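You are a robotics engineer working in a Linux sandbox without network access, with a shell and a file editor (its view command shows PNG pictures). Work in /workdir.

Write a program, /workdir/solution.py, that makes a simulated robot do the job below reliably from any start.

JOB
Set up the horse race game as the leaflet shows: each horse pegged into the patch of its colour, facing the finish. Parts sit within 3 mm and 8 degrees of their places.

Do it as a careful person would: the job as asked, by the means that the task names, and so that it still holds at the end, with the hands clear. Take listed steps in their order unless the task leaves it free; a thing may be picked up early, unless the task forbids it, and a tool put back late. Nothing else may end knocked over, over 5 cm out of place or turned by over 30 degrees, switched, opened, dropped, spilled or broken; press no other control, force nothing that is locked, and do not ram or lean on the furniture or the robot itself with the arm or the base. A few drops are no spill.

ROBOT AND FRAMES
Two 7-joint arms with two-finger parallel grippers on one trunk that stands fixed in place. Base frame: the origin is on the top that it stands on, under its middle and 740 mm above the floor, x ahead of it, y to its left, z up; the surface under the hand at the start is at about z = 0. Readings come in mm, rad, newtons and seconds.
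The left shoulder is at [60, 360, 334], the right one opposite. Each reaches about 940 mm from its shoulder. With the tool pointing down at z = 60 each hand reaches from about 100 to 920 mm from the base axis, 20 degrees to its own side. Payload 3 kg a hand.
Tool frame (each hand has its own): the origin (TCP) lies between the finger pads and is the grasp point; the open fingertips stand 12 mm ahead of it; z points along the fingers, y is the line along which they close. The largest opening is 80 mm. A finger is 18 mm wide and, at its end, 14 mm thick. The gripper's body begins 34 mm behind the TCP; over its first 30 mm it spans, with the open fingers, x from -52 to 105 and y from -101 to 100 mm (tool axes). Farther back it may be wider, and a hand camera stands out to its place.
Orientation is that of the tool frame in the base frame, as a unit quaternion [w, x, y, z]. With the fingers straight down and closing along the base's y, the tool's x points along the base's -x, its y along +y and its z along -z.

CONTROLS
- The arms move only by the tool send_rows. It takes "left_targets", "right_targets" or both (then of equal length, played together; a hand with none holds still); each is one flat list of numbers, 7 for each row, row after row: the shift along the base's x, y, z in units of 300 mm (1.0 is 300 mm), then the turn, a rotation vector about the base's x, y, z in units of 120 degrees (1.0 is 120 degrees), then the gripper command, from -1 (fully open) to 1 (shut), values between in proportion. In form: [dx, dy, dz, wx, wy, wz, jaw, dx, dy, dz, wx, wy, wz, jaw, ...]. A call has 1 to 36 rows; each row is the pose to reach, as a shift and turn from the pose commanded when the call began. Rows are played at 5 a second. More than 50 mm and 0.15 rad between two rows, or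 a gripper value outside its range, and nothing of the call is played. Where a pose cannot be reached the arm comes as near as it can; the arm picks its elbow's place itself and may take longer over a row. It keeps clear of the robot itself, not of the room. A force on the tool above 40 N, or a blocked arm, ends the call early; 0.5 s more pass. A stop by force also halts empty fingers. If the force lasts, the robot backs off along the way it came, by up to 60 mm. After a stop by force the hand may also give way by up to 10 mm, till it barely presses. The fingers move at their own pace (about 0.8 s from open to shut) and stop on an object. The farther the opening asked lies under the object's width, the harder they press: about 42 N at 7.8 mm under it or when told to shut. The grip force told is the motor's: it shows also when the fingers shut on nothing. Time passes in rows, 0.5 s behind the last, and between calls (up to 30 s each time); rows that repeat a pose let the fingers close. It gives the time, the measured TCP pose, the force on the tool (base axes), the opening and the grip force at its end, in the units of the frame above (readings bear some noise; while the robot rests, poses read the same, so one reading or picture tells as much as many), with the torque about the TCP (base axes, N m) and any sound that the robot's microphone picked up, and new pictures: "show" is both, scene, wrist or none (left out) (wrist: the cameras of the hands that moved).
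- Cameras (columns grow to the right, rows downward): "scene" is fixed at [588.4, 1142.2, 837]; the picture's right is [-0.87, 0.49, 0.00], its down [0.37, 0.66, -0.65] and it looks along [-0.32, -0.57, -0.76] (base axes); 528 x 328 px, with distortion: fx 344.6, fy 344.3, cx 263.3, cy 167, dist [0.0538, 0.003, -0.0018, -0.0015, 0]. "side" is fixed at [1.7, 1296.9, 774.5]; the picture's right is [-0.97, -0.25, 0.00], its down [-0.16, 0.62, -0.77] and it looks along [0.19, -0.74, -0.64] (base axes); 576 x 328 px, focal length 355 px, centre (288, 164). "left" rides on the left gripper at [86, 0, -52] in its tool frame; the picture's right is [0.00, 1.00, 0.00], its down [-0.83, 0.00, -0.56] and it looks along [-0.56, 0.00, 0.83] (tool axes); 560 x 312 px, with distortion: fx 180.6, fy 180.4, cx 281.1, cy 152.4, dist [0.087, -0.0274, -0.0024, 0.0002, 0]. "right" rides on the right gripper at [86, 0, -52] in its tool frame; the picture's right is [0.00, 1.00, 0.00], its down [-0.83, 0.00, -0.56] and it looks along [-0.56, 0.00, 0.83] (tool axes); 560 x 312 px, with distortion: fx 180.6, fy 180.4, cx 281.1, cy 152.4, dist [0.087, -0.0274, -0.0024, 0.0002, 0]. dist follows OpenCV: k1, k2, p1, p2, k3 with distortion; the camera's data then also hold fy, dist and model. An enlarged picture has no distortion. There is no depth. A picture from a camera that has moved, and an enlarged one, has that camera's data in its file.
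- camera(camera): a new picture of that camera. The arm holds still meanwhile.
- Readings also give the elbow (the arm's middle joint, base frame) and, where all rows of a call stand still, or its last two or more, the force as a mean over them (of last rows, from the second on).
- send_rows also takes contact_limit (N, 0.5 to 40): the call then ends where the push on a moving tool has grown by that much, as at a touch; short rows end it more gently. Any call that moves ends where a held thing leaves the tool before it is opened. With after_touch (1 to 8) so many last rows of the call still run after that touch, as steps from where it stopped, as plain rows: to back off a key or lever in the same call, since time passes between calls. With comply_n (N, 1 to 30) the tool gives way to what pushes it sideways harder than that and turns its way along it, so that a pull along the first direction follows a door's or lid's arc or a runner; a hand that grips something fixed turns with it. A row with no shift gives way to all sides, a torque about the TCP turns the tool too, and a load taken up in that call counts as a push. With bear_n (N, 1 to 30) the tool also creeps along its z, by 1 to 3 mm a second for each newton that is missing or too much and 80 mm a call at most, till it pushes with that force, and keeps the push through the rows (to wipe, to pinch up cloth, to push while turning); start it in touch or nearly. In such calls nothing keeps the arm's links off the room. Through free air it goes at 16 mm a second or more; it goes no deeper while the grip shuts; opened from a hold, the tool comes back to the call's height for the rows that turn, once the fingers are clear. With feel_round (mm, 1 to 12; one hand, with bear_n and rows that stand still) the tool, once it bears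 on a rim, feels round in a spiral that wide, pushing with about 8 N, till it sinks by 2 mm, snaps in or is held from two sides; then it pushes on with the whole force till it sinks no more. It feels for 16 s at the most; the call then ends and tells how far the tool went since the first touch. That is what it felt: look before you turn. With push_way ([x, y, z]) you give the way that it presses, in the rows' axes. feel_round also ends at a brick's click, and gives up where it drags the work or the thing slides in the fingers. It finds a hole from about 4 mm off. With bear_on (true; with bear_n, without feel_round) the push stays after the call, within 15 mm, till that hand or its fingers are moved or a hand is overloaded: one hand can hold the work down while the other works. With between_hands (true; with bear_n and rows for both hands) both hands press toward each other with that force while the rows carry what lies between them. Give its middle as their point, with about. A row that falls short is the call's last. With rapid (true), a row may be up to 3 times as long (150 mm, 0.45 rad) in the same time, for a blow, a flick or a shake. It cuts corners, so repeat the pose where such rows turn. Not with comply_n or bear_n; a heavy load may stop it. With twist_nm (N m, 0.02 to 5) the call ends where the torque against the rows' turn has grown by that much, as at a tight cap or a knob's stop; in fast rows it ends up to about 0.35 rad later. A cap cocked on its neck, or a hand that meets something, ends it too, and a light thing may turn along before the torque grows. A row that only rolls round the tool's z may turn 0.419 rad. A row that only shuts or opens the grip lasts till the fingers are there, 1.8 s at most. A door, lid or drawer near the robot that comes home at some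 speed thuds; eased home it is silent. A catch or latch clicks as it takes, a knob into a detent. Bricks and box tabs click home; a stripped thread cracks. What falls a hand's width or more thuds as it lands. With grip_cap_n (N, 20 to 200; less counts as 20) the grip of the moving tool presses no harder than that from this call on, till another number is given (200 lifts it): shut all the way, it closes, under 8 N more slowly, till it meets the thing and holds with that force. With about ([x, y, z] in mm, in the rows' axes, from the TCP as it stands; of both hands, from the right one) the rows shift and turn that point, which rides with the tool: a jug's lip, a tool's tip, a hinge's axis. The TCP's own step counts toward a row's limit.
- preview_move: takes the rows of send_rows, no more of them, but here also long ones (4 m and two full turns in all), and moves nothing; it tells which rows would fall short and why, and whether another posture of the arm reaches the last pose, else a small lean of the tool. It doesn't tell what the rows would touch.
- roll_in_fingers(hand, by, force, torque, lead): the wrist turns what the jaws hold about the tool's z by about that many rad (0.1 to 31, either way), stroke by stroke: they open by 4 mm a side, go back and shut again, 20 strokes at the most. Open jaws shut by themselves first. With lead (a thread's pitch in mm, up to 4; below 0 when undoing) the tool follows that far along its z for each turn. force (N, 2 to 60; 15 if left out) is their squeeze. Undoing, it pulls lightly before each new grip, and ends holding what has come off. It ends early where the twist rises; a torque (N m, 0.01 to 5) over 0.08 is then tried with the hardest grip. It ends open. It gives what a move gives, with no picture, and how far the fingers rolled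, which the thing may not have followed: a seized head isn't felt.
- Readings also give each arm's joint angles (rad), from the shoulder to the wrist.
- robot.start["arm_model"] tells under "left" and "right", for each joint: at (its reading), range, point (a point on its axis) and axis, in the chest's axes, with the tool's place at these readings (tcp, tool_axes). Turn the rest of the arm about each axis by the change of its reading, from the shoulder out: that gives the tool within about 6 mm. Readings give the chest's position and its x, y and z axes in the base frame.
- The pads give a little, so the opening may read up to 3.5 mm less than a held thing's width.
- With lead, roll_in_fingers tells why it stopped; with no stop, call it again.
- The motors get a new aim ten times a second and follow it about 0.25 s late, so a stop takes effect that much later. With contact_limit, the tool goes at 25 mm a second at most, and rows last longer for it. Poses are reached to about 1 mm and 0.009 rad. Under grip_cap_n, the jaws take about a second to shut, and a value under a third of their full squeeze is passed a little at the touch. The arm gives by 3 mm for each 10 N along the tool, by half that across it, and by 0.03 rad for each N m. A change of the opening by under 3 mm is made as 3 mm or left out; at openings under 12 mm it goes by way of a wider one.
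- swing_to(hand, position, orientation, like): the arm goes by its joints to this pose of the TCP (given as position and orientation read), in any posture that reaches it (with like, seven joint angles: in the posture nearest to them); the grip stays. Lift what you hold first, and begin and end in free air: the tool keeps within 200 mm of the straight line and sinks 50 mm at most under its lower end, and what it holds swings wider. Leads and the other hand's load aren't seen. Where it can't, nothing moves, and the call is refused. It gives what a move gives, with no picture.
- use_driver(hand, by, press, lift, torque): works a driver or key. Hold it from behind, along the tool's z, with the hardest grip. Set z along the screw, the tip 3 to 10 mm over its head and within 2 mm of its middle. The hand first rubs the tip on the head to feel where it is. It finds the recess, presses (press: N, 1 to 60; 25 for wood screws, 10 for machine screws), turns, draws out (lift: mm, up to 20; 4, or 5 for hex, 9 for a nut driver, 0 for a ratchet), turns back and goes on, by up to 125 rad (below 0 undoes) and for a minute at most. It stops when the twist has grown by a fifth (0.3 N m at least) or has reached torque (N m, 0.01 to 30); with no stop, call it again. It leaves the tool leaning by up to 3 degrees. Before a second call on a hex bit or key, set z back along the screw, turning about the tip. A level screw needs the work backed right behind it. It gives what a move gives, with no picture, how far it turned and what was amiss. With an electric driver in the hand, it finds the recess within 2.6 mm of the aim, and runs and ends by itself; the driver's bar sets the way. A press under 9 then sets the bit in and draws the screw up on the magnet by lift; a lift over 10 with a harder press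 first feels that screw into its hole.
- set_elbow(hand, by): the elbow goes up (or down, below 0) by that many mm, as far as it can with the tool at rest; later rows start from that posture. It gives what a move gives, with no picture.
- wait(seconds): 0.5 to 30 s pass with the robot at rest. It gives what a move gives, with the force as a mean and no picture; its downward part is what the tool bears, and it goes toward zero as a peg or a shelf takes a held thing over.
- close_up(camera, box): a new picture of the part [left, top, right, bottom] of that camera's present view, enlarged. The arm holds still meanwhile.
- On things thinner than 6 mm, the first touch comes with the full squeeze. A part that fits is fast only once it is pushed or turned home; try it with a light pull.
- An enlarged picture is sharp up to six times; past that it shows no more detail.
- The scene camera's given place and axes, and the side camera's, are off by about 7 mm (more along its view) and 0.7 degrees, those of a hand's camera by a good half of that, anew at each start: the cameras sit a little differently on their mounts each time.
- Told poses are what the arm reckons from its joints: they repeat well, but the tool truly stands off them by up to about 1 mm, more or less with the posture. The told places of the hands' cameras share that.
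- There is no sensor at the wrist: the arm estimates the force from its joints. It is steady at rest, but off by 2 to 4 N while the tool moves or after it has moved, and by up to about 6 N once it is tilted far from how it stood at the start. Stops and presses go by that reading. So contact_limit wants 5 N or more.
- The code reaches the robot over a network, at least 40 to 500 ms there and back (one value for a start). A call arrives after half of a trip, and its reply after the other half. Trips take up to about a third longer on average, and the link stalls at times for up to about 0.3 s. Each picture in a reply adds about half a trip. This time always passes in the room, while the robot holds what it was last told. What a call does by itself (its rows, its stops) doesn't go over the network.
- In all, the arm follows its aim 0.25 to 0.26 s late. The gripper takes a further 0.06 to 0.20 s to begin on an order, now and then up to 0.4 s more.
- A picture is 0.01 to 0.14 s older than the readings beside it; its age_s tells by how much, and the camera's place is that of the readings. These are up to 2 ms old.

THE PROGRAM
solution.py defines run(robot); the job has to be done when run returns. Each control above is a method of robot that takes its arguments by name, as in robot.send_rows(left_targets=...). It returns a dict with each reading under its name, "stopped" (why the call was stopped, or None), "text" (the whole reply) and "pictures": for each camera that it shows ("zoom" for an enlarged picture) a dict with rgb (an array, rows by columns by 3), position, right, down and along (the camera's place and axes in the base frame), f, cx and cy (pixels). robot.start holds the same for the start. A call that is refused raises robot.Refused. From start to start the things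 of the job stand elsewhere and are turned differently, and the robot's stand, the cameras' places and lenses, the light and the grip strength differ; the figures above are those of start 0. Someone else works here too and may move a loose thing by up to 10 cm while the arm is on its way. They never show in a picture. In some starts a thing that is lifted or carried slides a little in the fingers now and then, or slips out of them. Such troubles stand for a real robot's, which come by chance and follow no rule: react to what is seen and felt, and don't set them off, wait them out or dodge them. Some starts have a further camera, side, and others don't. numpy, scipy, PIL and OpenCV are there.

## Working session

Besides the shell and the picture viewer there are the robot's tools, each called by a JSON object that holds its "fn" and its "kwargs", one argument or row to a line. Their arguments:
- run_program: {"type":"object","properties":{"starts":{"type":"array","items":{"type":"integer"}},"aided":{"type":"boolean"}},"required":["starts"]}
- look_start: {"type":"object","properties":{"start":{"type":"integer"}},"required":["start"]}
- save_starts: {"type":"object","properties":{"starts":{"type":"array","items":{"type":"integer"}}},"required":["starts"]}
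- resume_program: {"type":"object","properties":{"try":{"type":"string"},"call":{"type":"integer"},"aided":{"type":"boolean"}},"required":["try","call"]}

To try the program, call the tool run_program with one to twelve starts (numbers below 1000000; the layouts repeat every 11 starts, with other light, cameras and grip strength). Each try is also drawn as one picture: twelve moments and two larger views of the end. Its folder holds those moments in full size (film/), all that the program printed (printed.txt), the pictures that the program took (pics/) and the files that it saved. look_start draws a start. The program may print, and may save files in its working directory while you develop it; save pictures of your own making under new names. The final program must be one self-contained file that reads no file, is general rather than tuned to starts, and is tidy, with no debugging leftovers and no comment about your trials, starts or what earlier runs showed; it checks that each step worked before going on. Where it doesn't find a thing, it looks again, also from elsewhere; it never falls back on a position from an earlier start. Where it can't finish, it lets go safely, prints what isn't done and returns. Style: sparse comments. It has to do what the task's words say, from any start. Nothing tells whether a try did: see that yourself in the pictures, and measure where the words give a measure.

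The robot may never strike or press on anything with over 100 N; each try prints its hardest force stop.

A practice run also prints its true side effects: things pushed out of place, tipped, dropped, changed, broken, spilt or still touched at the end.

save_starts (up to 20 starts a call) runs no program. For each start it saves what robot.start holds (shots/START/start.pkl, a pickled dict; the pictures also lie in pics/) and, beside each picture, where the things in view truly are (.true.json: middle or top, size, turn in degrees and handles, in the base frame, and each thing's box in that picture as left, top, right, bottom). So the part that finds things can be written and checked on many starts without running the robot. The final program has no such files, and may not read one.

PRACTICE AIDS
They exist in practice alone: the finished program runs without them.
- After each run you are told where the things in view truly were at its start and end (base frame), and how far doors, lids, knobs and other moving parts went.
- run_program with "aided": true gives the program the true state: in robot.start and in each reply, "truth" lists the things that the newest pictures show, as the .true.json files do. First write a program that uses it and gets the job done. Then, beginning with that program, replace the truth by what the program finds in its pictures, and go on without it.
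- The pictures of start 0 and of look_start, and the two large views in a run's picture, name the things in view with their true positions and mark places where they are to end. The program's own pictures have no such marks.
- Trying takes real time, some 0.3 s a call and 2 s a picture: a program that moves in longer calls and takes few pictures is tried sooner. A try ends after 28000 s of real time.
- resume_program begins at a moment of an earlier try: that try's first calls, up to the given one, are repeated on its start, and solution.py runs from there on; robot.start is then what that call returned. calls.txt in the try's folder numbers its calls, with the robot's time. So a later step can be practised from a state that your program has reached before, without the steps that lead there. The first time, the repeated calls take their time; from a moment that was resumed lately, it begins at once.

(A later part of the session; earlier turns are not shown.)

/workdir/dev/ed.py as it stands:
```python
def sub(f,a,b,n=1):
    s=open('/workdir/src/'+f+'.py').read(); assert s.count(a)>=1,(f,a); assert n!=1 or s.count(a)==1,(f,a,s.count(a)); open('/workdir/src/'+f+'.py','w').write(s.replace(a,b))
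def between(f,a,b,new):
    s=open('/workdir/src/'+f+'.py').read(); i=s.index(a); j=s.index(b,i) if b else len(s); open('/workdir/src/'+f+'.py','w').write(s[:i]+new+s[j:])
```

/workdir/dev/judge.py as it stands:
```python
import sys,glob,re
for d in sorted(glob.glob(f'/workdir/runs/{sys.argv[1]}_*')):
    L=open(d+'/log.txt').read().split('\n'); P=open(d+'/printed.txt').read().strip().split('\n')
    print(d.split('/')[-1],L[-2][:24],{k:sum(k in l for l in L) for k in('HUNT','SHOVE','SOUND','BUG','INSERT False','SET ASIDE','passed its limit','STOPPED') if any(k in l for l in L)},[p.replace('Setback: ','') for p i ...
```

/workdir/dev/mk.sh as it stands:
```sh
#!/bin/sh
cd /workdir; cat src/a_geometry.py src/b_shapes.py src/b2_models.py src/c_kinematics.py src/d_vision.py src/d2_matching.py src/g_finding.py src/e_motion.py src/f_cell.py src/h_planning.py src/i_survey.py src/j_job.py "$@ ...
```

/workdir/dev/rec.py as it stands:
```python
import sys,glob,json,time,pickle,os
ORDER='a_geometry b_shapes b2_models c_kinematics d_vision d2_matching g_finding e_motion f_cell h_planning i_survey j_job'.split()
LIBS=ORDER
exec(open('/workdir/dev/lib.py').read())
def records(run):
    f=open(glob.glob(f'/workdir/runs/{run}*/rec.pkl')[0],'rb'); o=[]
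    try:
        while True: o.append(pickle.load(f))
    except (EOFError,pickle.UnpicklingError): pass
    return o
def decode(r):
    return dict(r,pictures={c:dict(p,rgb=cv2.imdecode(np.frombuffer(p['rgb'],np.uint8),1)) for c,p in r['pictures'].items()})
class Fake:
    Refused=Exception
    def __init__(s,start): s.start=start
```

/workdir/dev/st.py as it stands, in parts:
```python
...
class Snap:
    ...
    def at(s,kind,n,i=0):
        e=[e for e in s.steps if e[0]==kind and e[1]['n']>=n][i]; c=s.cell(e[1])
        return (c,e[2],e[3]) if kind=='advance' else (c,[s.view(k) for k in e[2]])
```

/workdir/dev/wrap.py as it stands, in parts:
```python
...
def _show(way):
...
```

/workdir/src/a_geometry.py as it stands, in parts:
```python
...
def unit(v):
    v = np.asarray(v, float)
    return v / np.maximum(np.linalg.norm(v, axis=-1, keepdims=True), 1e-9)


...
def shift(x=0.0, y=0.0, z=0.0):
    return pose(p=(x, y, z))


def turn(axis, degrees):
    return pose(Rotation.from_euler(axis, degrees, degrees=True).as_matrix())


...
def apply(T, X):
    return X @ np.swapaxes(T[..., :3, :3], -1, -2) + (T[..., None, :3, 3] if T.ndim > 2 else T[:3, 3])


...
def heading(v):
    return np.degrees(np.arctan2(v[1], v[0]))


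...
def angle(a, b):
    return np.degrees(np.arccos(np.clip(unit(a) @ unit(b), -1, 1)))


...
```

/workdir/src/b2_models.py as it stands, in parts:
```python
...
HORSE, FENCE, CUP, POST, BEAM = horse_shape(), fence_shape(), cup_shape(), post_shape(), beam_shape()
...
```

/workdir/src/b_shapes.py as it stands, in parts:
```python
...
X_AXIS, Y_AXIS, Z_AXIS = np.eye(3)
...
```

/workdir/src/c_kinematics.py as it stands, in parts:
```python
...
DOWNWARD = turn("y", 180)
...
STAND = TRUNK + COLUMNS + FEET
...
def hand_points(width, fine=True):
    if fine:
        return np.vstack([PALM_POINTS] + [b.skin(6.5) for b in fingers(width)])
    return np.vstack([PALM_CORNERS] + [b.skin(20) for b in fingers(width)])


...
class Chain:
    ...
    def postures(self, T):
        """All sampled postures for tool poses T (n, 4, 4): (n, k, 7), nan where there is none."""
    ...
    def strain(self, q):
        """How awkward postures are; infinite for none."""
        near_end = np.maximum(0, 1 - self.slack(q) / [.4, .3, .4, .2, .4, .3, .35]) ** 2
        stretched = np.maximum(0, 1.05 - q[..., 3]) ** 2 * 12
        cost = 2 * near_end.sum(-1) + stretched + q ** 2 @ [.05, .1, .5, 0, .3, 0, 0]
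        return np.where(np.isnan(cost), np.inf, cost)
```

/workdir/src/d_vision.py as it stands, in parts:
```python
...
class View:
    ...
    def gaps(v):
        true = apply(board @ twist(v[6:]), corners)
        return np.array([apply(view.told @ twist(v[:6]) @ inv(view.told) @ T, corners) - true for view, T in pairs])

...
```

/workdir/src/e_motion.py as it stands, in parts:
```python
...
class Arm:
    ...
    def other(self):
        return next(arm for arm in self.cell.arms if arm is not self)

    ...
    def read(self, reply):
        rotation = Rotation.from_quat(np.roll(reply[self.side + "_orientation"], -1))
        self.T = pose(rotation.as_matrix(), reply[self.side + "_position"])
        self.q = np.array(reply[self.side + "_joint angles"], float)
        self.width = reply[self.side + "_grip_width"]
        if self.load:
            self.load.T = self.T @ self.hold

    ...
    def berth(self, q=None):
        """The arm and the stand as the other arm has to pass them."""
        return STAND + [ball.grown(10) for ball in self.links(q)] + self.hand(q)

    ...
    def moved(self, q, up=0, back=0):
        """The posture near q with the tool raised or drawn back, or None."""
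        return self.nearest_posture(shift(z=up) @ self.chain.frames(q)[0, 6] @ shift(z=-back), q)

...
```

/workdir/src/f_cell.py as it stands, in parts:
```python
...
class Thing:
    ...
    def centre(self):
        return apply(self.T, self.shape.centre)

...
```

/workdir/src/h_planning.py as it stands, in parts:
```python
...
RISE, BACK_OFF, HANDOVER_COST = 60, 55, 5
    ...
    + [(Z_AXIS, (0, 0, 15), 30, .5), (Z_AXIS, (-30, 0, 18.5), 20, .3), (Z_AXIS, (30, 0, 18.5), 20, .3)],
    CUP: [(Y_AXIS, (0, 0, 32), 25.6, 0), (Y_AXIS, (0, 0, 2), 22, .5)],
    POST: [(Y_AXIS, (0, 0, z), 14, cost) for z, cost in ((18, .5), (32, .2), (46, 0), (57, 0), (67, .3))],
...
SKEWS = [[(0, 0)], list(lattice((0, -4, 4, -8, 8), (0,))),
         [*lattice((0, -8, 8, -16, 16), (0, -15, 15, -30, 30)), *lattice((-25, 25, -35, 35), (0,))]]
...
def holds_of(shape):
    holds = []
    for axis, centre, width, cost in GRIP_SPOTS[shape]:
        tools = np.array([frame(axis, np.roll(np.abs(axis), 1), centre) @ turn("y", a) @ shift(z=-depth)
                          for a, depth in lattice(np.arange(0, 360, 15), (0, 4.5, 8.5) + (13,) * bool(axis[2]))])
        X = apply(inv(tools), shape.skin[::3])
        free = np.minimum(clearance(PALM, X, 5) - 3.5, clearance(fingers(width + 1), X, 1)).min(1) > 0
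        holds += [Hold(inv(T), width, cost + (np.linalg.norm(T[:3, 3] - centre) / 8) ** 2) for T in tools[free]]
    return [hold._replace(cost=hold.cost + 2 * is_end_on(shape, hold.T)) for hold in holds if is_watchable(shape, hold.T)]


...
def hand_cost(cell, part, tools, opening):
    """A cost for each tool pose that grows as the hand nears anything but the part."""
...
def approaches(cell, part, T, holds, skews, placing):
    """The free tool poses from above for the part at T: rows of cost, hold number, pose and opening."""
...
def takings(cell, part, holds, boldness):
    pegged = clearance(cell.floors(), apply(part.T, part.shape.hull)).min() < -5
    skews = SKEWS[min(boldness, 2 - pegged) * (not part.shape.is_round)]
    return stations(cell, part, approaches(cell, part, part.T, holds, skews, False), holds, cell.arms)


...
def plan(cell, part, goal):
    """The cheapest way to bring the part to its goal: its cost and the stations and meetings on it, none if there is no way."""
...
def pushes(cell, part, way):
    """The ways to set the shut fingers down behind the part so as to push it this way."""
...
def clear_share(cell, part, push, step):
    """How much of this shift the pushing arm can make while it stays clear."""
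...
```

View /workdir/dev/g.png

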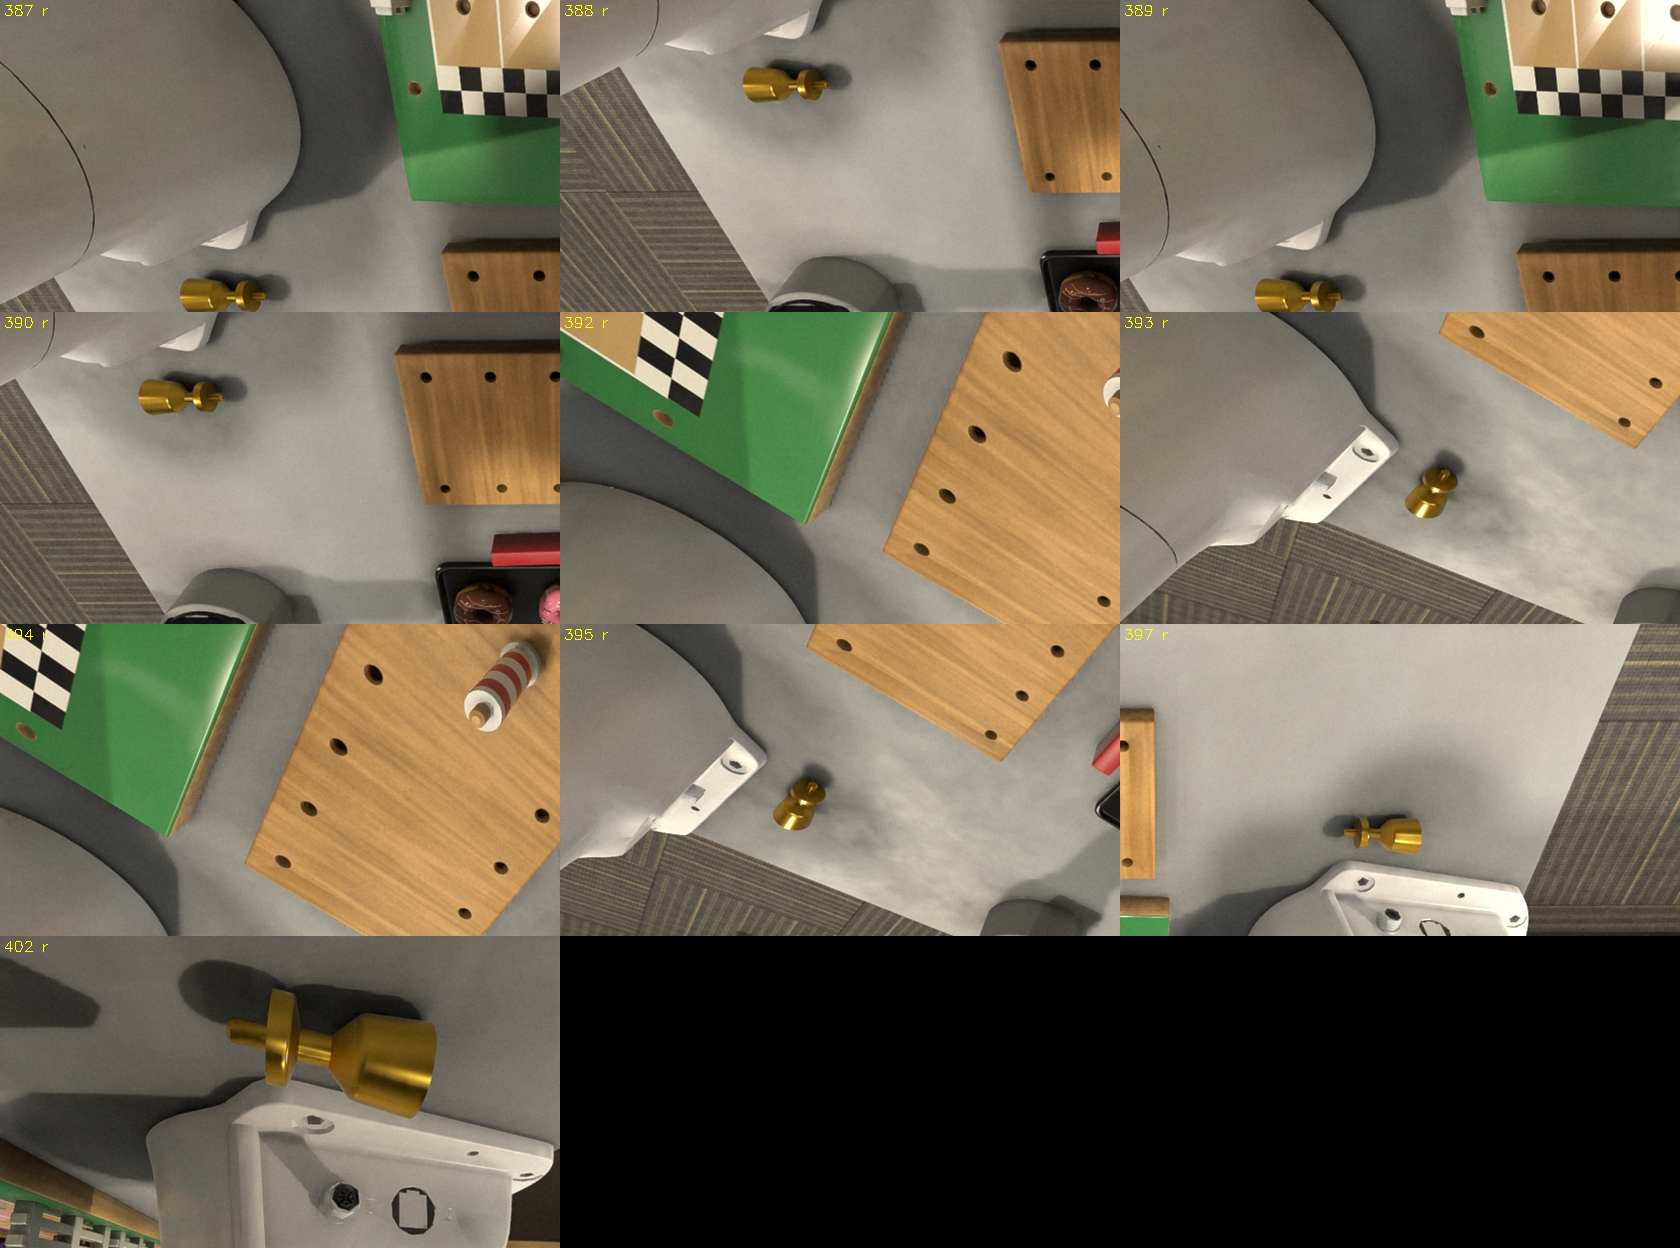

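```bash
cd /workdir && cat src/b2_models.py | sed -n 1,140p
```

```text
PATCHES = {"yellow": (-132, 18), "blue": (-68, 54), "red": (-132, 90),
           "black": (-68, -90), "orange": (-132, -54), "purple": (-68, -18)}
BOARD_HEIGHT, BLOCK_HEIGHT, PEG, POST_HEIGHT = 22, 20, 10, 76
LETTER_STEMS = (-60.8, -36.1, -20.9, -8.2, 6.9, 48.5, 61)
HORSE_OUTLINE = [
    (-28.7, 29.8), (-31, 27.9), (-24.9, 24.7), (-18, 25.9), (-17.6, 22.8), (-19.7, 18.9), (-24.3, 17.3),
    (-30.4, 11.9), (-28.6, 9.9), (-23.3, 14), (-18.1, 14.8), (-14.4, 16.5), (-14.8, 14), (-18.4, 11.8), (-21.4, 6),
    (-18.4, 6), (-16.2, 9.7), (-10.6, 12.3), (-7.4, 17.8), (-2, 16.6), (4.9, 16.7), (9.2, 13.4), (12.1, 11),
    (7.3, 7.7), (8.2, 6), (10.4, 6), (16.2, 10.4), (13.2, 15.9), (18.8, 15.4), (28.6, 9.2), (29.8, 11.6),
    (19.7, 19), (14.4, 20.4), (15, 24.1), (18.1, 29.1), (21.1, 29.1), (25.6, 25.3), (29.3, 24.7), (31, 27.2),
    (27.6, 32.2), (24.2, 35.9), (23.4, 40), (21.2, 37.2), (16.2, 37.9), (17.3, 35.9), (11.6, 35.9), (13.1, 34.1),
    (7.5, 32.4), (4.4, 29.1), (-3.2, 27.7), (-10.4, 29.7), (-15.6, 29.1), (-19.2, 31), (-24.3, 31.6), (-29.7, 35.8)]


def peg(x=0.0):
    return lathe([(0, -PEG), (1.5, -PEG), (3, 1.5 - PEG), (3, 0), (0, 0)], "wood", x)


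def horse_shape():
    label = [(-6, 17), (6, 17), (6, 27), (-6, 27)]
    marks = [stroke((a[0], 5 * s, a[1]), (b[0], 5 * s, b[1]), s * Y_AXIS, 0, 1.6)
             for s in (1, -1) for a, b in zip(label, label[1:] + label[:1])]

    def paint(X, normals, colours):
        colours[(np.abs(normals[:, 1]) > .5) & (np.abs(X[:, 0]) < 6.5) & (np.abs(X[:, 2] - 22) < 5.5)] = ""

    boxes = [Box((-31, -5, 9), (31, 5, 36)), Box((12, -5, 36), (26, 5, 40)), Box((-25, -6.5, 0), (25, 6.5, 9)),
             Box((-19, -3, -PEG), (19, 3, 0))]
    pieces = [prism(HORSE_OUTLINE, 5, "own"), slab(-25, 25, 0, 6, 6.5, "wood", .8), peg(-16), peg(16)]
    return Shape(pieces, [(0, 0, 360), (93, 0, 360), (-93, 0, 360), (180, 4.5, 360)], marks, paint, boxes)


def fence_shape():
    posts = [slab(x - 5, x + 5, 0, 30, 5, "own", .8, 2) for x in (-48, 0, 48)]
    rails = [slab(-56, 56, z, z + 7, 4, "own", .8, 2) for z in (8.5, 21.5)]
    boxes = [Box((-56, -5, 8), (56, 5, 30))] + [Box((x - 5, -5, z), (x + 5, 5, 8)) for x, z in ((-48, -PEG), (0, 0), (48, -PEG))]
    return Shape(posts + rails + [peg(-48), peg(48)], [(0, 0, 180), (90, 0, 360), (180, 0, 180)], boxes=boxes, turns=2)


def cup_shape():
    profile = [(0, 0), (11, 0), (11, 4.5), (4, 7), (4, 15), (11, 22), (13, 40), (11.5, 40), (9.7, 23), (0, 19)]
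    boxes = [Box((-12, -12, 18), (12, 12, 40)), Box((-10, -10, 0), (10, 10, 6)), Box((-3, -3, -PEG), (3, 3, 18))]
    return Shape([lathe(profile, "own"), peg()], [(0, 0, 0), (87, 0, 360), (180, 0, 0)], boxes=boxes, turns=ROUND)


def post_shape():
    bands, top = np.linspace(14.6, 70.6, 6), POST_HEIGHT
    shaft = lathe([(0, 0), (9, 0), (9, 4), (7, 6), (7, top), (0, top)], "white")
    tip = lathe([(0, top), (3, top), (3, top + 8.5), (1.5, top + PEG), (0, top + PEG)], "wood")

    def paint(X, normals, colours):
        colours[np.searchsorted(bands, X[:, 2]) % 2 == 1] = "own"

    boxes = [Box((-7, -7, 0), (7, 7, top)), Box((-3, -3, -PEG), (3, 3, top + PEG))]
    marks = [ring(z * Z_AXIS, 7, 24, upright=True) for z in bands]
    return Shape([shaft, tip, peg()], [(0, 0, 0), (91.6, 0, 360)], marks, paint, boxes, turns=ROUND)


def beam_shape():
    def paint(X, normals, colours):
        colours[(np.abs(normals[:, 1]) > .5) & (np.abs(X[:, 0]) < 64)] = ""

    marks = [stroke(*[(-s * (stem + 2.3 * side), 8 * s, z) for z in (4, 22)], s * Y_AXIS, -side, 3.5)
             for stem, s, side in lattice(LETTER_STEMS, (1, -1), (1, -1))]
    return Shape([slab(-134, 134, 0, 26, 8, "own", 1.2, 2)], [(0, 0, 180), (90, 0, 180)], marks, paint, convex=True, turns=2)


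def block_shape(length, width):
    return Shape([slab(-length / 2, length / 2, -BLOCK_HEIGHT, 0, width / 2, "own", 1.5, 4)], [(0, 0, 180)], convex=True, turns=2)


def leaflet_shape():
    """The lowest strip of the sheet with its two pictures; the boxes take in the whole stand."""
    lean = turn("y", -62)
    outline = apply(lean, np.array([(0, 0, -3), (100, 0, -3), (100, 0, 0), (0, 0, 0.)]))[:, ::2]
    pictures = [[(16, -56), (84, -56), (84, -146), (16, -146)], [(15, 130), (56, 152), (73, 84), (43, 50)]]
    marks = [stroke(*apply(lean, np.c_[[a, b], [0, 0]]), lean[:3, 2])
             for corners in pictures for a, b in zip(corners, corners[1:] + corners[:1])]

    def paint(X, normals, colours):
        sheet = X @ lean[:3, :2]
        for corners in pictures:
            colours[[cv2.pointPolygonTest(np.float32(corners), tuple(point), False) > 0 for point in sheet]] = "own"

    boxes = [Box((0, -210, -24), (300, 210, 0), lean), Box((0, -210, 0), (193, 210, 4)), Box((70, -210, 0), (193, 210, 125))]
    return Shape([prism(outline, 210, "", 0, 4)], [(0, 0, 40)], marks, paint, boxes, convex=True)


def board_shape():
    holes = ([(x, y) for x in range(-148, 77, 32) for y in range(-90, 91, 36)]
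             + [(x, y) for x in (-152, -56, -24, 72, 116) for y in (-122, 122)] + [(158, 18)])
    marks = [ring(np.array([x, y, 0]), 3.6, 10) for x, y in holes]
    for y, s in itertools.product(range(-108, 109, 36), (1, -1)):
        marks.append(stroke((-175, y + .8 * s, 0), (102, y + .8 * s, 0), Z_AXIS, s, 6))
    for (x, y), s in itertools.product(PATCHES.values(), (1, -1)):
        marks.append(stroke((x - 24, y + 14 * s, 0), (x + 24, y + 14 * s, 0), Z_AXIS, 0, 4))
        marks.append(stroke((x + 28 * s, y - 10, 0), (x + 28 * s, y + 10, 0), Z_AXIS))
    marks += [stroke((x, -108, 0), (x, 108, 0), Z_AXIS, 0, 4) for x in (104, 116, 128)]
    marks += [stroke((104, y, 0), (128, y, 0), Z_AXIS, 0, 6) for y in range(-108, 109, 12)]

    def paint(X, normals, colours):
        top = normals[:, 2] > .5
        colours[top] = "green"
        track = top & (X[:, 0] < 128) & (np.abs(X[:, 1]) < 108)
        chequer = np.where(((X[track, 0] - 104) // 12 + X[track, 1] // 12) % 2, "black", "white")
        colours[track] = np.where(X[track, 0] > 104, chequer, "own")
        for colour, centre in PATCHES.items():
            colours[top & (np.abs(X[:, :2] - centre) < (26, 12)).all(1)] = colour

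    return Shape([slab(-180, 180, -BOARD_HEIGHT, 0, 136, "", 1.5, 4)], [(0, 0, 360)], marks, paint, convex=True)


# Fence and beam have much the same outline upside down. Their tells are spots that are pale (1) or coloured (-1),
# as parted by a limit on the ratio of a pixel's weakest to its strongest channel.
Flip = namedtuple("Flip", "T tells limit")


def fence_flip(shape):
    x, y, z = shape.skin.T
    over_pegs = (z > 29.9) & (np.hypot(np.abs(x) - 48, y) < 3)
    return Flip(shift(z=30) @ turn("x", 180), np.where(shape.colours == "wood", -1, over_pegs), .8)


def beam_flip(shape):
    reading, lettered = -shape.skin[:, 0] * shape.normals[:, 1], (shape.colours == "") & (np.abs(shape.skin[:, 2] - 13) < 8.5)
    stems = np.abs(reading[:, None] - LETTER_STEMS).min(1) < 1.6
    return Flip(shift(z=26) @ turn("x", 180), lettered * np.where(np.abs(reading + 28) < 4, -1, stems), .66)


BOARD, LEAFLET, BLOCKS = board_shape(), leaflet_shape(), (block_shape(175, 210), block_shape(130, 240))
HORSE, FENCE, CUP, POST, BEAM = horse_shape(), fence_shape(), cup_shape(), post_shape(), beam_shape()
PEG_REACH = {HORSE: 16, FENCE: 48, CUP: 0, POST: 0, BEAM: 122}
FLIPS = {FENCE: fence_flip(FENCE), BEAM: beam_flip(BEAM)}

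# The leaflet's steps: each part with its pose on the board, whose x points to the finish.
SLOTS = ([(f"{colour} horse", shift(*patch)) for colour, patch in PATCHES.items()]
         + [("fence", shift(x, y)) for y in (122, -122) for x in (-104, 24)] + [("cup", shift(158, 18))]
         + [("post", shift(116, y)) for y in (122, -122)] + [("beam", shift(116, 0, POST_HEIGHT - 1) @ turn("z", 90))])
```

```bash
cd /workdir && python3 - <<'E'
exec(open('dev/ed.py').read())
sub('h_planning','''    CUP: [(Y_AXIS, (0, 0, 32), 25.6, 0), (Y_AXIS, (0, 0, 2), 22, .5)],''','''    CUP: [(Y_AXIS, (0, 0, 32), 25.6, 0), (Y_AXIS, (0, 0, 2), 22, .5), (Z_AXIS, (0, 0, 15), 50, 4)],''')
sub('h_planning','''(0, 4.5, 8.5) + (13,) * bool(axis[2]))])''','''(0, 4.5, 8.5) + (13,) * bool(axis[2] and width < 40))])''')
E
sh dev/mk.sh; cat > dev/t1.py <<'E'
exec(open('dev/st.py').read())
import time
S=Snap('048_start1439')
print(len(holds_of(CUP)),len(CUP.symmetries))
for n in (372,397,416,425,455,470,489):
    es=[i for i,e in enumerate([e for e in S.steps if e[0]=='advance' and e[1]['n']>=n])]
    c,name,slot=S.at('advance',n)
    cup=[p for p in c.parts if p.name=='cup'][0]
    t=time.time(); print(n,c.n,cup.known,cup.centre,_show(plan(c,cup,c.board.T@slot)),round(time.time()-t,1))
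E
python3 dev/t1.py
```

```text
187 24
372 372 True [118.8 229.2  25. ] 1.5 [r c0.9 tilt30 roll0 at[-0.  0. 32.] w26+14] [r c0.6 tilt30 roll0 at[-0.  0. 32.] w26+7] 3.3
397 397 True [ 46.3 232.3  11.7] NO WAY 13.0
416 416 True [ 39.3 230.3  11.7] NO WAY 12.5
425 425 True [ 54.2 229.2  10.6] NO WAY 12.1
455 455 True [ 95.  260.6  11.7] NO WAY 13.4
470 470 True [116.2 285.9  11.7] NO WAY 12.9
489 489 True [118.6 290.5  11.7] NO WAY 13.0
```

```bash
cd /workdir && cat > dev/t1.py <<'E'
exec(open('dev/st.py').read())
import time
S=Snap('048_start1439')
for n in (397,425,455,470):
    c,name,slot=S.at('advance',n)
    cup=[p for p in c.parts if p.name=='cup'][0]
    H=holds_of(CUP)
    found=approaches(c,cup,cup.T,H,SKEWS[0],False)
    print(n,cup.centre,heading(cup.T[:3,2]),len(found),{w:sum(H[f[1]].width==w for f in found) for w in (25.6,22,50)})
    st=takings(c,cup,H,2); print('  takings',[(s.arm.side,round(s.cost,1),s.hold.width,round(angle(s.T[:3,2],-Z_AXIS))) for s in st[:8]])
    f=[f for f in found if H[f[1]].width==50]
    if f:
        tools=np.array([x[2] for x in f]); print(sorted({(round(angle(T[:3,2],-Z_AXIS)),round(heading(T[:3,2]))) for T in tools}))
        for a in c.arms:
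            q=a.chain.postures(tools); s=a.chain.strain(q); print('  ',a.side,np.sort(s.min(1))[:5])
E
python3 dev/t1.py
```

```text
397 [ 46.3 232.3  11.7] 178.14465634953226 181 {25.6: 21, 22: 16, 50: 144}
  takings []
[(3, 178), (15, -103), (15, 99), (30, -97), (30, 93)]
   left [1.9 1.9 1.9 1.9 1.9]
   right [0.2 0.2 0.2 0.2 0.2]
425 [ 54.2 229.2  10.6] 178.88693107006944 102 {25.6: 18, 22: 12, 50: 72}
  takings []
[(3, 179), (15, -102), (15, 100)]
   left [1.9 1.9 1.9 1.9 1.9]
   right [0.2 0.2 0.2 0.2 0.2]
455 [ 95.  260.6  11.7] -137.12478681626035 180 {25.6: 21, 22: 15, 50: 144}
  takings []
[(3, -137), (15, -58), (15, 144), (30, -52), (30, 138)]
   left [2.4 2.4 2.4 2.4 2.4]
   right [0.2 0.2 0.2 0.2 0.2]
470 [116.2 285.9  11.7] -125.90061793038117 156 {25.6: 20, 22: 16, 50: 120}
  takings []
[(3, -126), (15, -47), (15, 155), (30, -41)]
   left [2.6 2.6 2.6 2.6 2.6]
   right [0.2 0.2 0.2 0.2 0.2]
```

```bash
cd /workdir && cat > dev/t1.py <<'E'
exec(open('dev/st.py').read())
import time
S=Snap('048_start1439')
for n in (397,455):
    c,name,slot=S.at('advance',n)
    cup=[p for p in c.parts if p.name=='cup'][0]
    H=holds_of(CUP)
    found=approaches(c,cup,cup.T,H,SKEWS[0],False)
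    seen=set()
    for f in found:
        T=f[2]; key=(H[f[1]].width,round(angle(T[:3,2],-Z_AXIS)),round(heading(T[:3,2])/10),round(heading(T[:3,0])/10))
        if key in seen: continue
        seen.add(key)
        a=c.arms[1]; q=a.chain.postures(T[None])[0]; s=a.chain.strain(q); i=s.argmin(); hand=hand_points(20,fine=False)
        up=a.moved(q[i],RISE)
        print(key,T[:3,3],round(f[0],1),round(s[i],1),a.gaps(q[i][None],hand,a.other.berth(a.other.rest),STAND)[0],None if up is None else a.gaps(up[None],hand,a.other.berth(a.other.rest),STAND)[0])
    print()
E
python3 dev/t1.py
```

```text
(25.6, 27, 0, 18) [ 27.3 232.9  16.6] 1.0 0.7 [175.3 -59.6 -45.5 -45.5] [175.2 -57.  -47.4 -47.4]
(25.6, 12, 0, 18) [ 28.4 232.9  17. ] 0.5 0.3 [175.  -68.3 -45.8 -45.8] [175.2 -65.9 -32.9 -32.9]
(25.6, 3, 18, 18) [ 29.5 232.8  17.1] 0.2 0.2 [172.6 -71.5 -45.4 -45.4] [173.2 -73.  -36.1 -36.1]
(25.6, 18, 18, 18) [ 30.7 232.8  16.9] 0.6 0.2 [169.2 -70.9 -46.8 -46.8] [169.2 -74.7 -37.6 -33.1]
(25.6, 33, 18, 18) [ 31.7 232.8  16.4] 1.2 0.3 [169.5 -71.3 -46.9 -46.9] [168.6 -75.1 -34.6 -34.6]
(25.6, 48, 18, 18) [ 35.6 232.6  18.3] 1.4 0.4 [170.2 -73.4 -46.8 -46.8] [168.7 -74.  -37.2 -37.2]
(25.6, 33, 18, 0) [ 33.9 232.7  19.7] 0.9 0.3 [158.9 -72.8 -45.9 -45.9] [155.6 -74.4 -35.3 -35.3]
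(25.6, 18, 18, 0) [ 30.7 232.8  16.9] 0.6 0.2 [154.8 -70.9 -46.7 -46.7] [152.1 -74.5 -33.4 -33.4]
(25.6, 3, 18, 0) [ 29.5 232.8  17.1] 0.2 0.2 [155.4 -71.4 -45.  -45. ] [153.3 -73.1 -36.2 -36.2]
(25.6, 12, 0, 0) [ 28.4 232.9  17. ] 0.5 0.2 [155.6 -68.9 -45.7 -45.7] [153.2 -66.3 -33.4 -33.4]
(25.6, 27, 0, 0) [ 27.3 232.9  16.6] 1.0 0.3 [148.1 -60.4 -45.4 -45.4] [144.3 -57.5 -25.6 -25.6]
(25.6, 42, 0, 0) [ 23.6 233.   18.9] 1.1 0.4 [143.3 -71.1 -67.1 -67.1] [139.1 -45.  -35.5 -35.5]
(50, 30, 9, -9) [ 46.5 228.   19.1] 1.1 0.4 [150.2 -33.7 -29.7 -29.7] [155.5 -37.2 -33.2 -33.2]
(50, 15, 10, -9) [ 46.6 230.1  19.9] 0.5 0.2 [169.7 -10.4   1.4   1.4] [173.3 -10.5  -3.1  -3.1]
(50, 3, 18, -9) [ 46.5 232.3  16.2] 0.6 0.2 [179.9 -25.7   3.4   3.4] [181.3 -26.1   3.9  11.9]
(50, 15, -10, -9) [ 46.8 234.5  19.9] 0.5 0.2 [182.3 -59.3 -56.8 -22.4] [181.6 -47.4 -59.4  -5.7]
(50, 30, -10, -9) [ 46.8 236.5  19.1] 1.1 0.2 [ 172.9 -100.2 -119.1  -75.5] [166.8 -62.9 -90.7 -45.6]
(22, 27, 0, 18) [ 55.4 232.   18.6] 0.7 0.6 [175.2 -74.8 -54.6 -54.6] [175.2 -69.9 -59.8 -59.8]
(22, 12, 0, 18) [ 58.3 231.9  15.4] 0.7 0.3 [174.6 -72.2 -44.5 -44.5] [175.3 -72.9 -39.3 -35.2]
(22, 3, 18, 18) [ 59.5 231.9  15.5] 0.4 0.2 [171.8 -70.7 -44.2 -44.2] [172.2 -72.8 -38.1 -35.8]
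(22, 18, 18, 18) [ 61.9 231.8  19.1] 0.4 0.2 [169.  -74.9 -39.8 -39.8] [168.8 -70.1 -37.8 -37.8]
(22, 33, 18, 18) [ 63.9 231.7  18.2] 0.9 0.3 [169.5 -71.6 -38.1 -38.1] [168.4 -67.2 -35.2 -35.2]
(22, 48, 18, 18) [ 65.6 231.7  16.7] 1.6 0.4 [169.8 -62.  -33.9 -33.9] [168.2 -60.8 -27.1 -27.1]
(22, 33, 18, 0) [ 63.9 231.7  18.2] 1.1 0.3 [159.  -71.1 -38.1 -38.1] [155.7 -66.5 -34.8 -34.8]
(22, 18, 18, 0) [ 61.9 231.8  19.1] 0.4 0.2 [154.8 -74.8 -40.  -40. ] [151.9 -69.9 -37.9 -37.9]
(22, 3, 18, 0) [ 59.5 231.9  15.5] 0.4 0.2 [154.9 -70.5 -44.1 -44.1] [152.7 -72.6 -35.5 -35.5]
(22, 12, 0, 0) [ 58.3 231.9  15.4] 0.7 0.2 [154.5 -72.3 -44.6 -44.6] [151.2 -73.  -35.4 -35.4]
(22, 27, 0, 0) [ 55.4 232.   18.6] 0.7 0.3 [149.  -75.  -40.1 -40.1] [145.2 -70.2 -37.9 -37.9]
(22, 42, 0, 0) [ 53.6 232.1  17.4] 1.3 0.5 [144.7 -70.2 -58.1 -58.1] [140.5 -66.8 -34.4 -34.4]

(25.6, 27, 4, -14) [ 81.  247.7  16.6] 1.0 0.5 [164.8 -47.5 -43.5 -43.5] [166.4 -38.4 -33.4 -33.4]
(25.6, 12, 4, -14) [ 81.9 248.4  17. ] 0.5 0.2 [168.8 -51.8 -39.3 -39.3] [169.3 -48.8 -21.4 -14.8]
(25.6, 3, -14, -14) [ 82.7 249.2  17.1] 0.2 0.2 [172.4 -82.7 -46.4 -46.4] [171.8 -61.9 -60.3 -36.8]
(25.6, 18, -14, -14) [ 83.6 250.   16.9] 0.6 0.2 [172.9 -82.9 -53.6 -53.6] [171.3 -80.9 -62.3 -51.2]
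(25.6, 33, -14, -14) [ 84.3 250.7  16.4] 1.2 0.2 [171.4 -87.7 -57.2 -57.2] [169.  -80.5 -67.9 -57.5]
(25.6, 48, -14, -14) [ 87.2 253.4  18.3] 1.4 0.3 [142.5 -88.8 -63.2 -63.2] [134.7 -83.4 -82.4 -56.8]
(25.6, 33, -14, 4) [ 85.9 252.2  19.7] 1.2 0.2 [161.  -83.2 -59.  -59. ] [158.2 -82.5 -54.8 -54.8]
(25.6, 18, -14, 4) [ 83.6 250.   16.9] 0.6 0.2 [169.1 -82.  -54.5 -54.5] [166.6 -81.7 -60.9 -51.8]
(25.6, 3, -14, 4) [ 82.7 249.2  17.1] 0.2 0.2 [168.1 -63.2 -35.7 -35.7] [165.8 -62.9 -27.1 -26.8]
(25.6, 12, 4, 4) [ 81.9 248.4  17. ] 0.5 0.2 [164.2 -50.3 -38.6 -38.6] [162.1 -48.8 -15.8 -15.8]
(25.6, 27, 4, 4) [ 81.  247.7  16.6] 1.0 0.5 [164.3 -47.5 -43.5 -43.5] [163.6 -38.4 -33.4 -33.4]
(25.6, 42, 4, 4) [ 78.4 245.2  18.9] 1.1 0.8 [161.1 -44.6 -40.6 -40.6] [163.1 -57.5 -53.5 -53.5]
(50, 30, 14, -5) [ 98.2 257.8  19.1] 1.1 0.3 [160.4 -19.7  10.4  10.4] [160.  -20.9  18.4  18.4]
(50, 15, 14, -5) [ 96.8 259.3  19.9] 0.5 0.2 [158.1 -38.1  -6.8  -6.8] [156.  -38.3   0.1   0.1]
(50, 3, -14, -5) [ 95.2 260.8  16.2] 0.6 0.2 [152.  -53.3 -21.9 -21.9] [149.5 -53.1 -27.3 -14.7]
(50, 15, -6, -5) [ 93.8 262.5  19.9] 0.5 0.2 [148.3 -79.8 -73.5 -42.6] [145.4 -71.  -78.6 -29.5]
(50, 30, -5, -5) [ 92.4 264.   19.1] 1.1 0.3 [ 136.4 -109.5  -80.9  -68. ] [133.1 -74.6 -83.2 -53.1]
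(22, 27, 4, -14) [101.7 266.8  18.6] 0.7 0.4 [165.1 -64.6 -38.9 -38.9] [166.6 -64.5 -30.3 -30.3]
(22, 12, 4, -14) [103.8 268.8  15.4] 0.7 0.2 [169.3 -79.5 -51.2 -51.2] [169.7 -77.8 -49.1 -43.6]
(22, 3, -14, -14) [104.7 269.6  15.5] 0.4 0.2 [173.9 -81.  -61.8 -61.8] [173.2 -88.1 -59.9 -51.2]
(22, 18, -14, -14) [106.4 271.2  19.1] 0.4 0.2 [172.6 -83.4 -68.8 -68.8] [170.9 -90.1 -71.5 -52.5]
(22, 33, -14, -14) [107.9 272.6  18.2] 0.9 0.2 [165.1 -82.7 -66.2 -66.2] [162.8 -83.9 -54.5 -50.6]
(22, 48, -14, -14) [109.1 273.8  16.7] 1.6 0.5 [147.  -82.9 -65.6 -65.6] [143.6 -86.7 -73.  -55.9]
(22, 18, -14, 4) [106.4 271.2  19.1] 0.4 0.2 [169.3 -83.4 -68.8 -68.8] [166.7 -90.1 -71.5 -52.5]
(22, 3, -14, 4) [104.7 269.6  15.5] 0.4 0.2 [171.4 -81.  -61.8 -61.8] [169.3 -88.1 -51.2 -51.2]
(22, 12, 4, 4) [103.8 268.8  15.4] 0.7 0.2 [164.7 -75.9 -51.2 -51.2] [162.6 -77.8 -44.5 -44.5]
(22, 27, 4, 4) [101.7 266.8  18.6] 0.7 0.4 [163.3 -65.5 -39.5 -39.5] [162.2 -64.5 -31.2 -31.2]
(22, 42, 4, 4) [100.3 265.6  17.4] 1.3 0.7 [162.2 -59.8 -55.8 -55.8] [163.3 -77.1 -73.1 -73.1]
```

```bash
cd /workdir && cat > dev/t1.py <<'E'
exec(open('dev/st.py').read())
import time
S=Snap('048_start1439')
for n in (431,455):
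    c,name,slot=S.at('advance',n)
    cup=[p for p in c.parts if p.name=='cup'][0]
    for a in c.arms: a.barred=[]
    print(c.n,cup.centre,heading(cup.T[:3,2]))
    for b in range(-100,31,10):
        way=100*np.array([np.cos(np.radians(b)),np.sin(np.radians(b)),0])
        P=pushes(c,cup,way); out=[]
        for p in P[:40]:
            tip=apply(p.T,np.array([0,0,12.])); aside=np.cross(unit(way),tip-cup.centre)[2]
            out.append((p.arm.side[0],round(p.cost,1),round(aside),round(tip[2]),round(angle(p.T[:3,2],-Z_AXIS)),round(clear_share(c,cup,p,way),1)))
            if len(out)>4: break
        print(b,len(P),out)
E
python3 dev/t1.py
```

```text
431 [ 54.2 229.2  10.6] 178.88693107006944
-100 0 []
-90 0 []
-80 0 []
-70 0 []
-60 0 []
-50 0 []
-40 0 []
-30 0 []
-20 0 []
-10 0 []
0 5 [('l', np.float64(9.8), -6, 5, 15, np.float64(0.1)), ('l', np.float64(10.9), -10, 19, 45, np.float64(0.4)), ('l', np.float64(11.9), -6, 5, 15, np.float64(0.0)), ('r', np.float64(13.3), -8, 9, 45, np.float64(0.0)), ('r', np.float64(15.0), -8, 19, 45, np.float64(1.0))]
10 13 [('l', np.float64(5.9), 6, 9, 45, np.float64(0.4)), ('l', np.float64(6.8), 6, 19, 45, np.float64(0.3)), ('l', np.float64(6.9), 9, 5, 15, np.float64(0.0)), ('l', np.float64(7.0), 5, 9, 45, np.float64(0.1)), ('l', np.float64(7.5), 5, 19, 45, np.float64(0.1))]
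20 35 [('l', np.float64(4.0), 6, 19, 45, np.float64(0.3)), ('l', np.float64(5.4), 6, 9, 45, np.float64(0.3)), ('r', np.float64(5.4), 6, 19, 45, np.float64(0.3)), ('r', np.float64(5.9), 6, 9, 45, np.float64(0.4)), ('l', np.float64(6.0), 8, 5, 15, np.float64(0.1))]
30 40 [('r', np.float64(3.2), 0, 8, 30, np.float64(0.1)), ('r', np.float64(4.1), 0, 18, 30, np.float64(0.0)), ('l', np.float64(4.1), 6, 19, 45, np.float64(0.3)), ('r', np.float64(4.2), 6, 19, 45, np.float64(0.3)), ('r', np.float64(4.3), 2, 18, 30, np.float64(0.1))]
455 [ 95.  260.6  11.7] -137.12478681626035
-100 0 []
-90 0 []
-80 0 []
-70 0 []
-60 0 []
-50 0 []
-40 0 []
-30 0 []
-20 0 []
-10 0 []
0 0 []
10 0 []
20 2 [('l', np.float64(8.5), -10, 21, 60, np.float64(1.0)), ('r', np.float64(9.7), -10, 21, 60, np.float64(1.0))]
30 11 [('l', np.float64(5.4), 5, 21, 60, np.float64(0.1)), ('l', np.float64(6.9), -9, 21, 60, np.float64(1.0)), ('r', np.float64(7.1), 5, 21, 60, np.float64(0.1)), ('l', np.float64(7.2), 4, 21, 60, np.float64(0.3)), ('r', np.float64(7.7), -6, 18, 30, np.float64(0.0))]
```

```bash
cd /workdir && cat > dev/t1.py <<'E'
exec(open('dev/st.py').read())
import time
S=Snap('048_start1439')
for n in (397,455):
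    c,name,slot=S.at('advance',n)
    cup=[p for p in c.parts if p.name=='cup'][0]
    hand=hand_points(20,fine=False)
    ax=unit(cup.T[:3,2]*[1,1,0])
    for s in (1,-1):
      for tilt in range(-50,51,5):
        T=shift(*cup.centre[:2],17)@turn('z',heading(s*ax)-90)@DOWNWARD@turn('y',tilt)
        if hand_cost(c,cup,T[None],57)[0]==np.inf: continue
        o=[]
        for a in c.arms:
            q=a.chain.postures(T[None])[0]; st=a.chain.strain(q); ok=np.flatnonzero(st<14)
            if not len(ok): o.append(None); continue
            g=a.gaps(q[ok],hand,a.other.berth(a.other.rest)); i=g.min(1).argmax(); o.append((a.side,g[i],round(st[ok[i]],1),int((st<st[ok[i]]).sum())))
        if max(x[1].min() for x in o if x)>-12: print(s,tilt,round(heading(T[:3,2])),round(heading(T[:3,0])),o)
    print()
E
python3 dev/t1.py
```

```text
1 -30 88 -92 [('left', array([101.6, -13.9,  -8.3]), np.float64(4.9), 1), ('right', array([147.4,   3.7,  18.1]), np.float64(3.6), 24)]
1 -25 88 -92 [('left', array([92.2, -2.1, 18.7]), np.float64(2.7), 1), ('right', array([151.2,  -2.1,   4. ]), np.float64(4.5), 31)]
1 -20 88 -92 [('left', array([79.1, -7.7,  4. ]), np.float64(3.8), 4), ('right', array([167.2,  -7.7,  -2. ]), np.float64(0.4), 11)]
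-1 45 88 88 [('left', array([ 31.9, -11.1,   6.1]), np.float64(0.9), 7), ('right', array([160.9, -11.1,   6.1]), np.float64(4.2), 4)]
-1 50 88 88 [('left', array([ 68.6, -10.2,  -5. ]), np.float64(0.4), 3), ('right', array([151.4, -10.2,  -5. ]), np.float64(6.9), 8)]
```

```bash
cd /workdir && python3 dev/judge.py 04[678] | cut -c1-260; for d in runs/04[5678]_*; do echo "$(basename $d): $(grep -E 'HUNT|slipped out|SLID' $d/log.txt | awk '{ $2="";$3=""; print }' | cut -c1-40 | sed 's/gauge.*/SLID/' | tr -s ' ' | tr '\n' ';' | cut -c1-200)"; done
```

```text
046_start1100  510  941.0  259 end {'HUNT': 1} ['The game is set up.']
046_start1101  530 1003.8  182 end {'HUNT': 1, 'STOPPED': 1} ['the orange horse slipped out', 'The game is set up.']
046_start1102  488  811.1  193 end {'HUNT': 1, 'INSERT False': 1} ['the left arm has no way there', 'The game is set up.']
046_start1103  513  852.9  193 end {'HUNT': 3, 'INSERT False': 3} ['the black horse slipped out', 'the fence slipped out', 'The game is set up.']
046_start1104  546 1002.1  247 end {'HUNT': 1} ['the board was not found', 'The game is set up.']
046_start1105  525  957.9  201 end {'HUNT': 2} ['the beam was missed', 'the posts are not up', 'the posts are not up', 'the posts are not up', 'The game is set up.']
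046_start1106  443  755.4  183 end {} ['The game is set up.']
046_start1107  494 1052.5  232 end {'SHOVE': 1} ['The game is set up.']
046_start1108  571  932.4  254 end {'HUNT': 3, 'SOUND': 1, 'INSERT False': 1, 'STOPPED': 1} ['the red horse slipped out', 'the right arm was stopped', 'the purple horse slipped out', 'the left arm has no way there', 'The game is set up.']
046_start1109  438  780.7  217 end {'HUNT': 1, 'INSERT False': 2} ['The game is set up.']
046_start1110  442  703.2  160 end {'HUNT': 1} ['The game is set up.']
047_start1320  703 1264.5  347 end {'HUNT': 6, 'STOPPED': 1} ['the blue horse slipped out', 'the black horse slipped out', 'the black horse was missed', 'The game is set up.']
047_start1321  424  716.9  152 end {'INSERT False': 1} ['The game is set up.']
047_start1322  441  783.8  168 end {'INSERT False': 1} ['the left arm has no way there', 'The game is set up.']
047_start1323  431  718.7  143 end {} ['The game is set up.']
047_start1324  414  772.0  170 end {} ['The game is set up.']
047_start1325  462  834.4  222 end {'HUNT': 1, 'INSERT False': 1} ['The game is set up.']
047_start1326  450  756.7  210 end {} ['The game is set up.']
047_start1327  553  967.9  332 end {'HUNT': 3, 'SHOVE': 1} ['The game is set up.']
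047_start1328  385  582.6  156 end {} ['The game is set up.']
047_start1329  449  866.1  253 end {'HUNT': 2} ['The game is set up.']
047_start1330  462  787.7  163 end {'HUNT': 1} ['the purple horse slipped out', 'The game is set up.']
048_start1430  464  815.3  264 end {'HUNT': 1, 'SET ASIDE': 3} ['the left arm has no way there', 'the left arm has no way there', 'the left arm has no way there', 'the left arm has no way there', 'the left arm has no way there', 'the left arm has no way there'
048_start1431  474  907.4  208 end {'HUNT': 2, 'INSERT False': 1} ['the purple horse slipped out', 'The game is set up.']
048_start1432  474  812.5  208 end {'HUNT': 1, 'INSERT False': 3, 'SET ASIDE': 1, 'STOPPED': 1} ['the yellow horse did not go in', 'the left arm was stopped', 'the left arm has no way there', 'The game is set up.']
048_start1433  462  718.8  189 end {'HUNT': 1, 'INSERT False': 1} ['the fence slipped out', 'The game is set up.']
048_start1434  458  772.8  221 end {'HUNT': 1} ['the fence slipped out', 'The game is set up.']
048_start1435  525  978.9  257 end {'HUNT': 3, 'STOPPED': 1} ['the fence slipped out', 'the fence slipped out', 'The game is set up.']
048_start1436  492  930.8  243 end {'HUNT': 1, 'STOPPED': 1} ['the post slipped out', 'The game is set up.']
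048_start1437  576  997.8  297 end {'HUNT': 1, 'SHOVE': 1, 'INSERT False': 1} ['the left arm has no way there', 'The game is set up.']
048_start1438  390  710.9  158 end {} ['The game is set up.']
048_start1439  713 1679.3 1344 end {'HUNT': 21, 'SHOVE': 7, 'SOUND': 1} ['the fence slipped out', 'the right arm has no way there', 'there is no way to bring the cup to its place', 'there is no way to bring the cup to its place', 'there is no way to bring the 
048_start1440  421  669.2  137 end {} ['The game is set up.']
045_start994: 
046_start1100: 297 SLID;307 SLID;453 HUNT post;
046_start1101: 225 HALT in place the orange horse sli;225 HUNT orange horse;292 SLID;331 SLID;
046_start1102: 258 SLID;325 SLID;331 SLID;341 SLID;346 SLID;358 HUNT fence;395 SLID;403 SLID;407 SLID;
046_start1103: 173 HALT in pick the black horse slipp;173 HUNT black horse;282 HUNT fence;299 HALT in pick the fence slipped out;299 HUNT fence;379 SLID;388 SLID;397 SLID;406 SLID;
046_start1104: 229 SLID;233 SLID;385 SLID;402 HUNT fence;422 SLID;433 SLID;441 SLID;509 SLID;
046_start1105: 434 HUNT beam;455 HUNT post;
046_start1106: 132 SLID;265 SLID;
046_start1107: 108 SLID;272 SLID;281 SLID;318 SLID;369 SLID;383 SLID;
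046_start1108: 164 HALT in pick the red horse slipped;164 HUNT red horse;183 SLID;235 SLID;268 HALT in place the purple horse sli;268 HUNT purple horse;285 HUNT purple horse;303 SLID;323 SLID;340 SLID;362 SLID;377 S
046_start1109: 166 SLID;215 SLID;230 SLID;251 SLID;368 HUNT post;388 SLID;
046_start1110: 176 SLID;259 HUNT fence;422 SLID;424 SLID;
047_start1320: 152 HALT in pick the blue horse slippe;152 HUNT blue horse;215 HALT in place the black horse slip;215 HUNT black horse;234 HUNT black horse;282 SLID;286 SLID;295 SLID;363 SLID;366 HUNT fence;392 SLID;
047_start1321: 255 SLID;259 SLID;
047_start1322: 266 SLID;
047_start1323: 350 SLID;
047_start1324: 222 SLID;363 SLID;
047_start1325: 176 SLID;322 SLID;403 HUNT post;423 SLID;
047_start1326: 198 SLID;
047_start1327: 119 SLID;157 SLID;229 SLID;232 SLID;340 SLID;375 HUNT fence;422 SLID;466 HUNT post;500 HUNT post;523 SLID;
047_start1328: 233 SLID;248 SLID;372 SLID;
047_start1329: 219 SLID;235 HUNT fence;285 SLID;306 SLID;317 SLID;387 HUNT post;
047_start1330: 203 HALT in pick the purple horse slip;203 HUNT purple horse;239 SLID;341 SLID;349 SLID;443 SLID;445 SLID;
048_start1430: 246 HUNT fence;291 SLID;408 SLID;
048_start1431: 108 SLID;166 HUNT black horse;230 HALT in pick the purple horse slip;230 HUNT purple horse;277 SLID;305 SLID;
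048_start1432: 102 SLID;109 HUNT yellow horse;
048_start1433: 298 HALT in pick the fence slipped out;298 HUNT fence;353 SLID;
048_start1434: 299 SLID;310 SLID;319 SLID;338 HALT in pick the fence slipped out;338 HUNT fence;426 SLID;
048_start1435: 269 HUNT fence;316 HALT in place the fence slipped ou;316 HUNT fence;336 HALT in pick the fence slipped out;336 HUNT fence;423 SLID;
048_start1436: 195 SLID;259 SLID;285 SLID;312 SLID;388 HALT in place the post slipped out;388 HUNT post;
048_start1437: 213 SLID;338 SLID;364 SLID;411 SLID;425 SLID;461 SLID;543 HUNT beam;
048_start1438: 107 SLID;297 SLID;
048_start1439: 202 SLID;207 SLID;216 SLID;251 SLID;262 SLID;318 HALT in place the fence slipped ou;318 HUNT fence;381 HUNT cup;406 HUNT cup;446 HUNT cup;464 HUNT cup;480 HUNT cup;504 HUNT cup;514 HUNT cup;522 HUNT c
048_start1440: 402 SLID;404 SLID;
```

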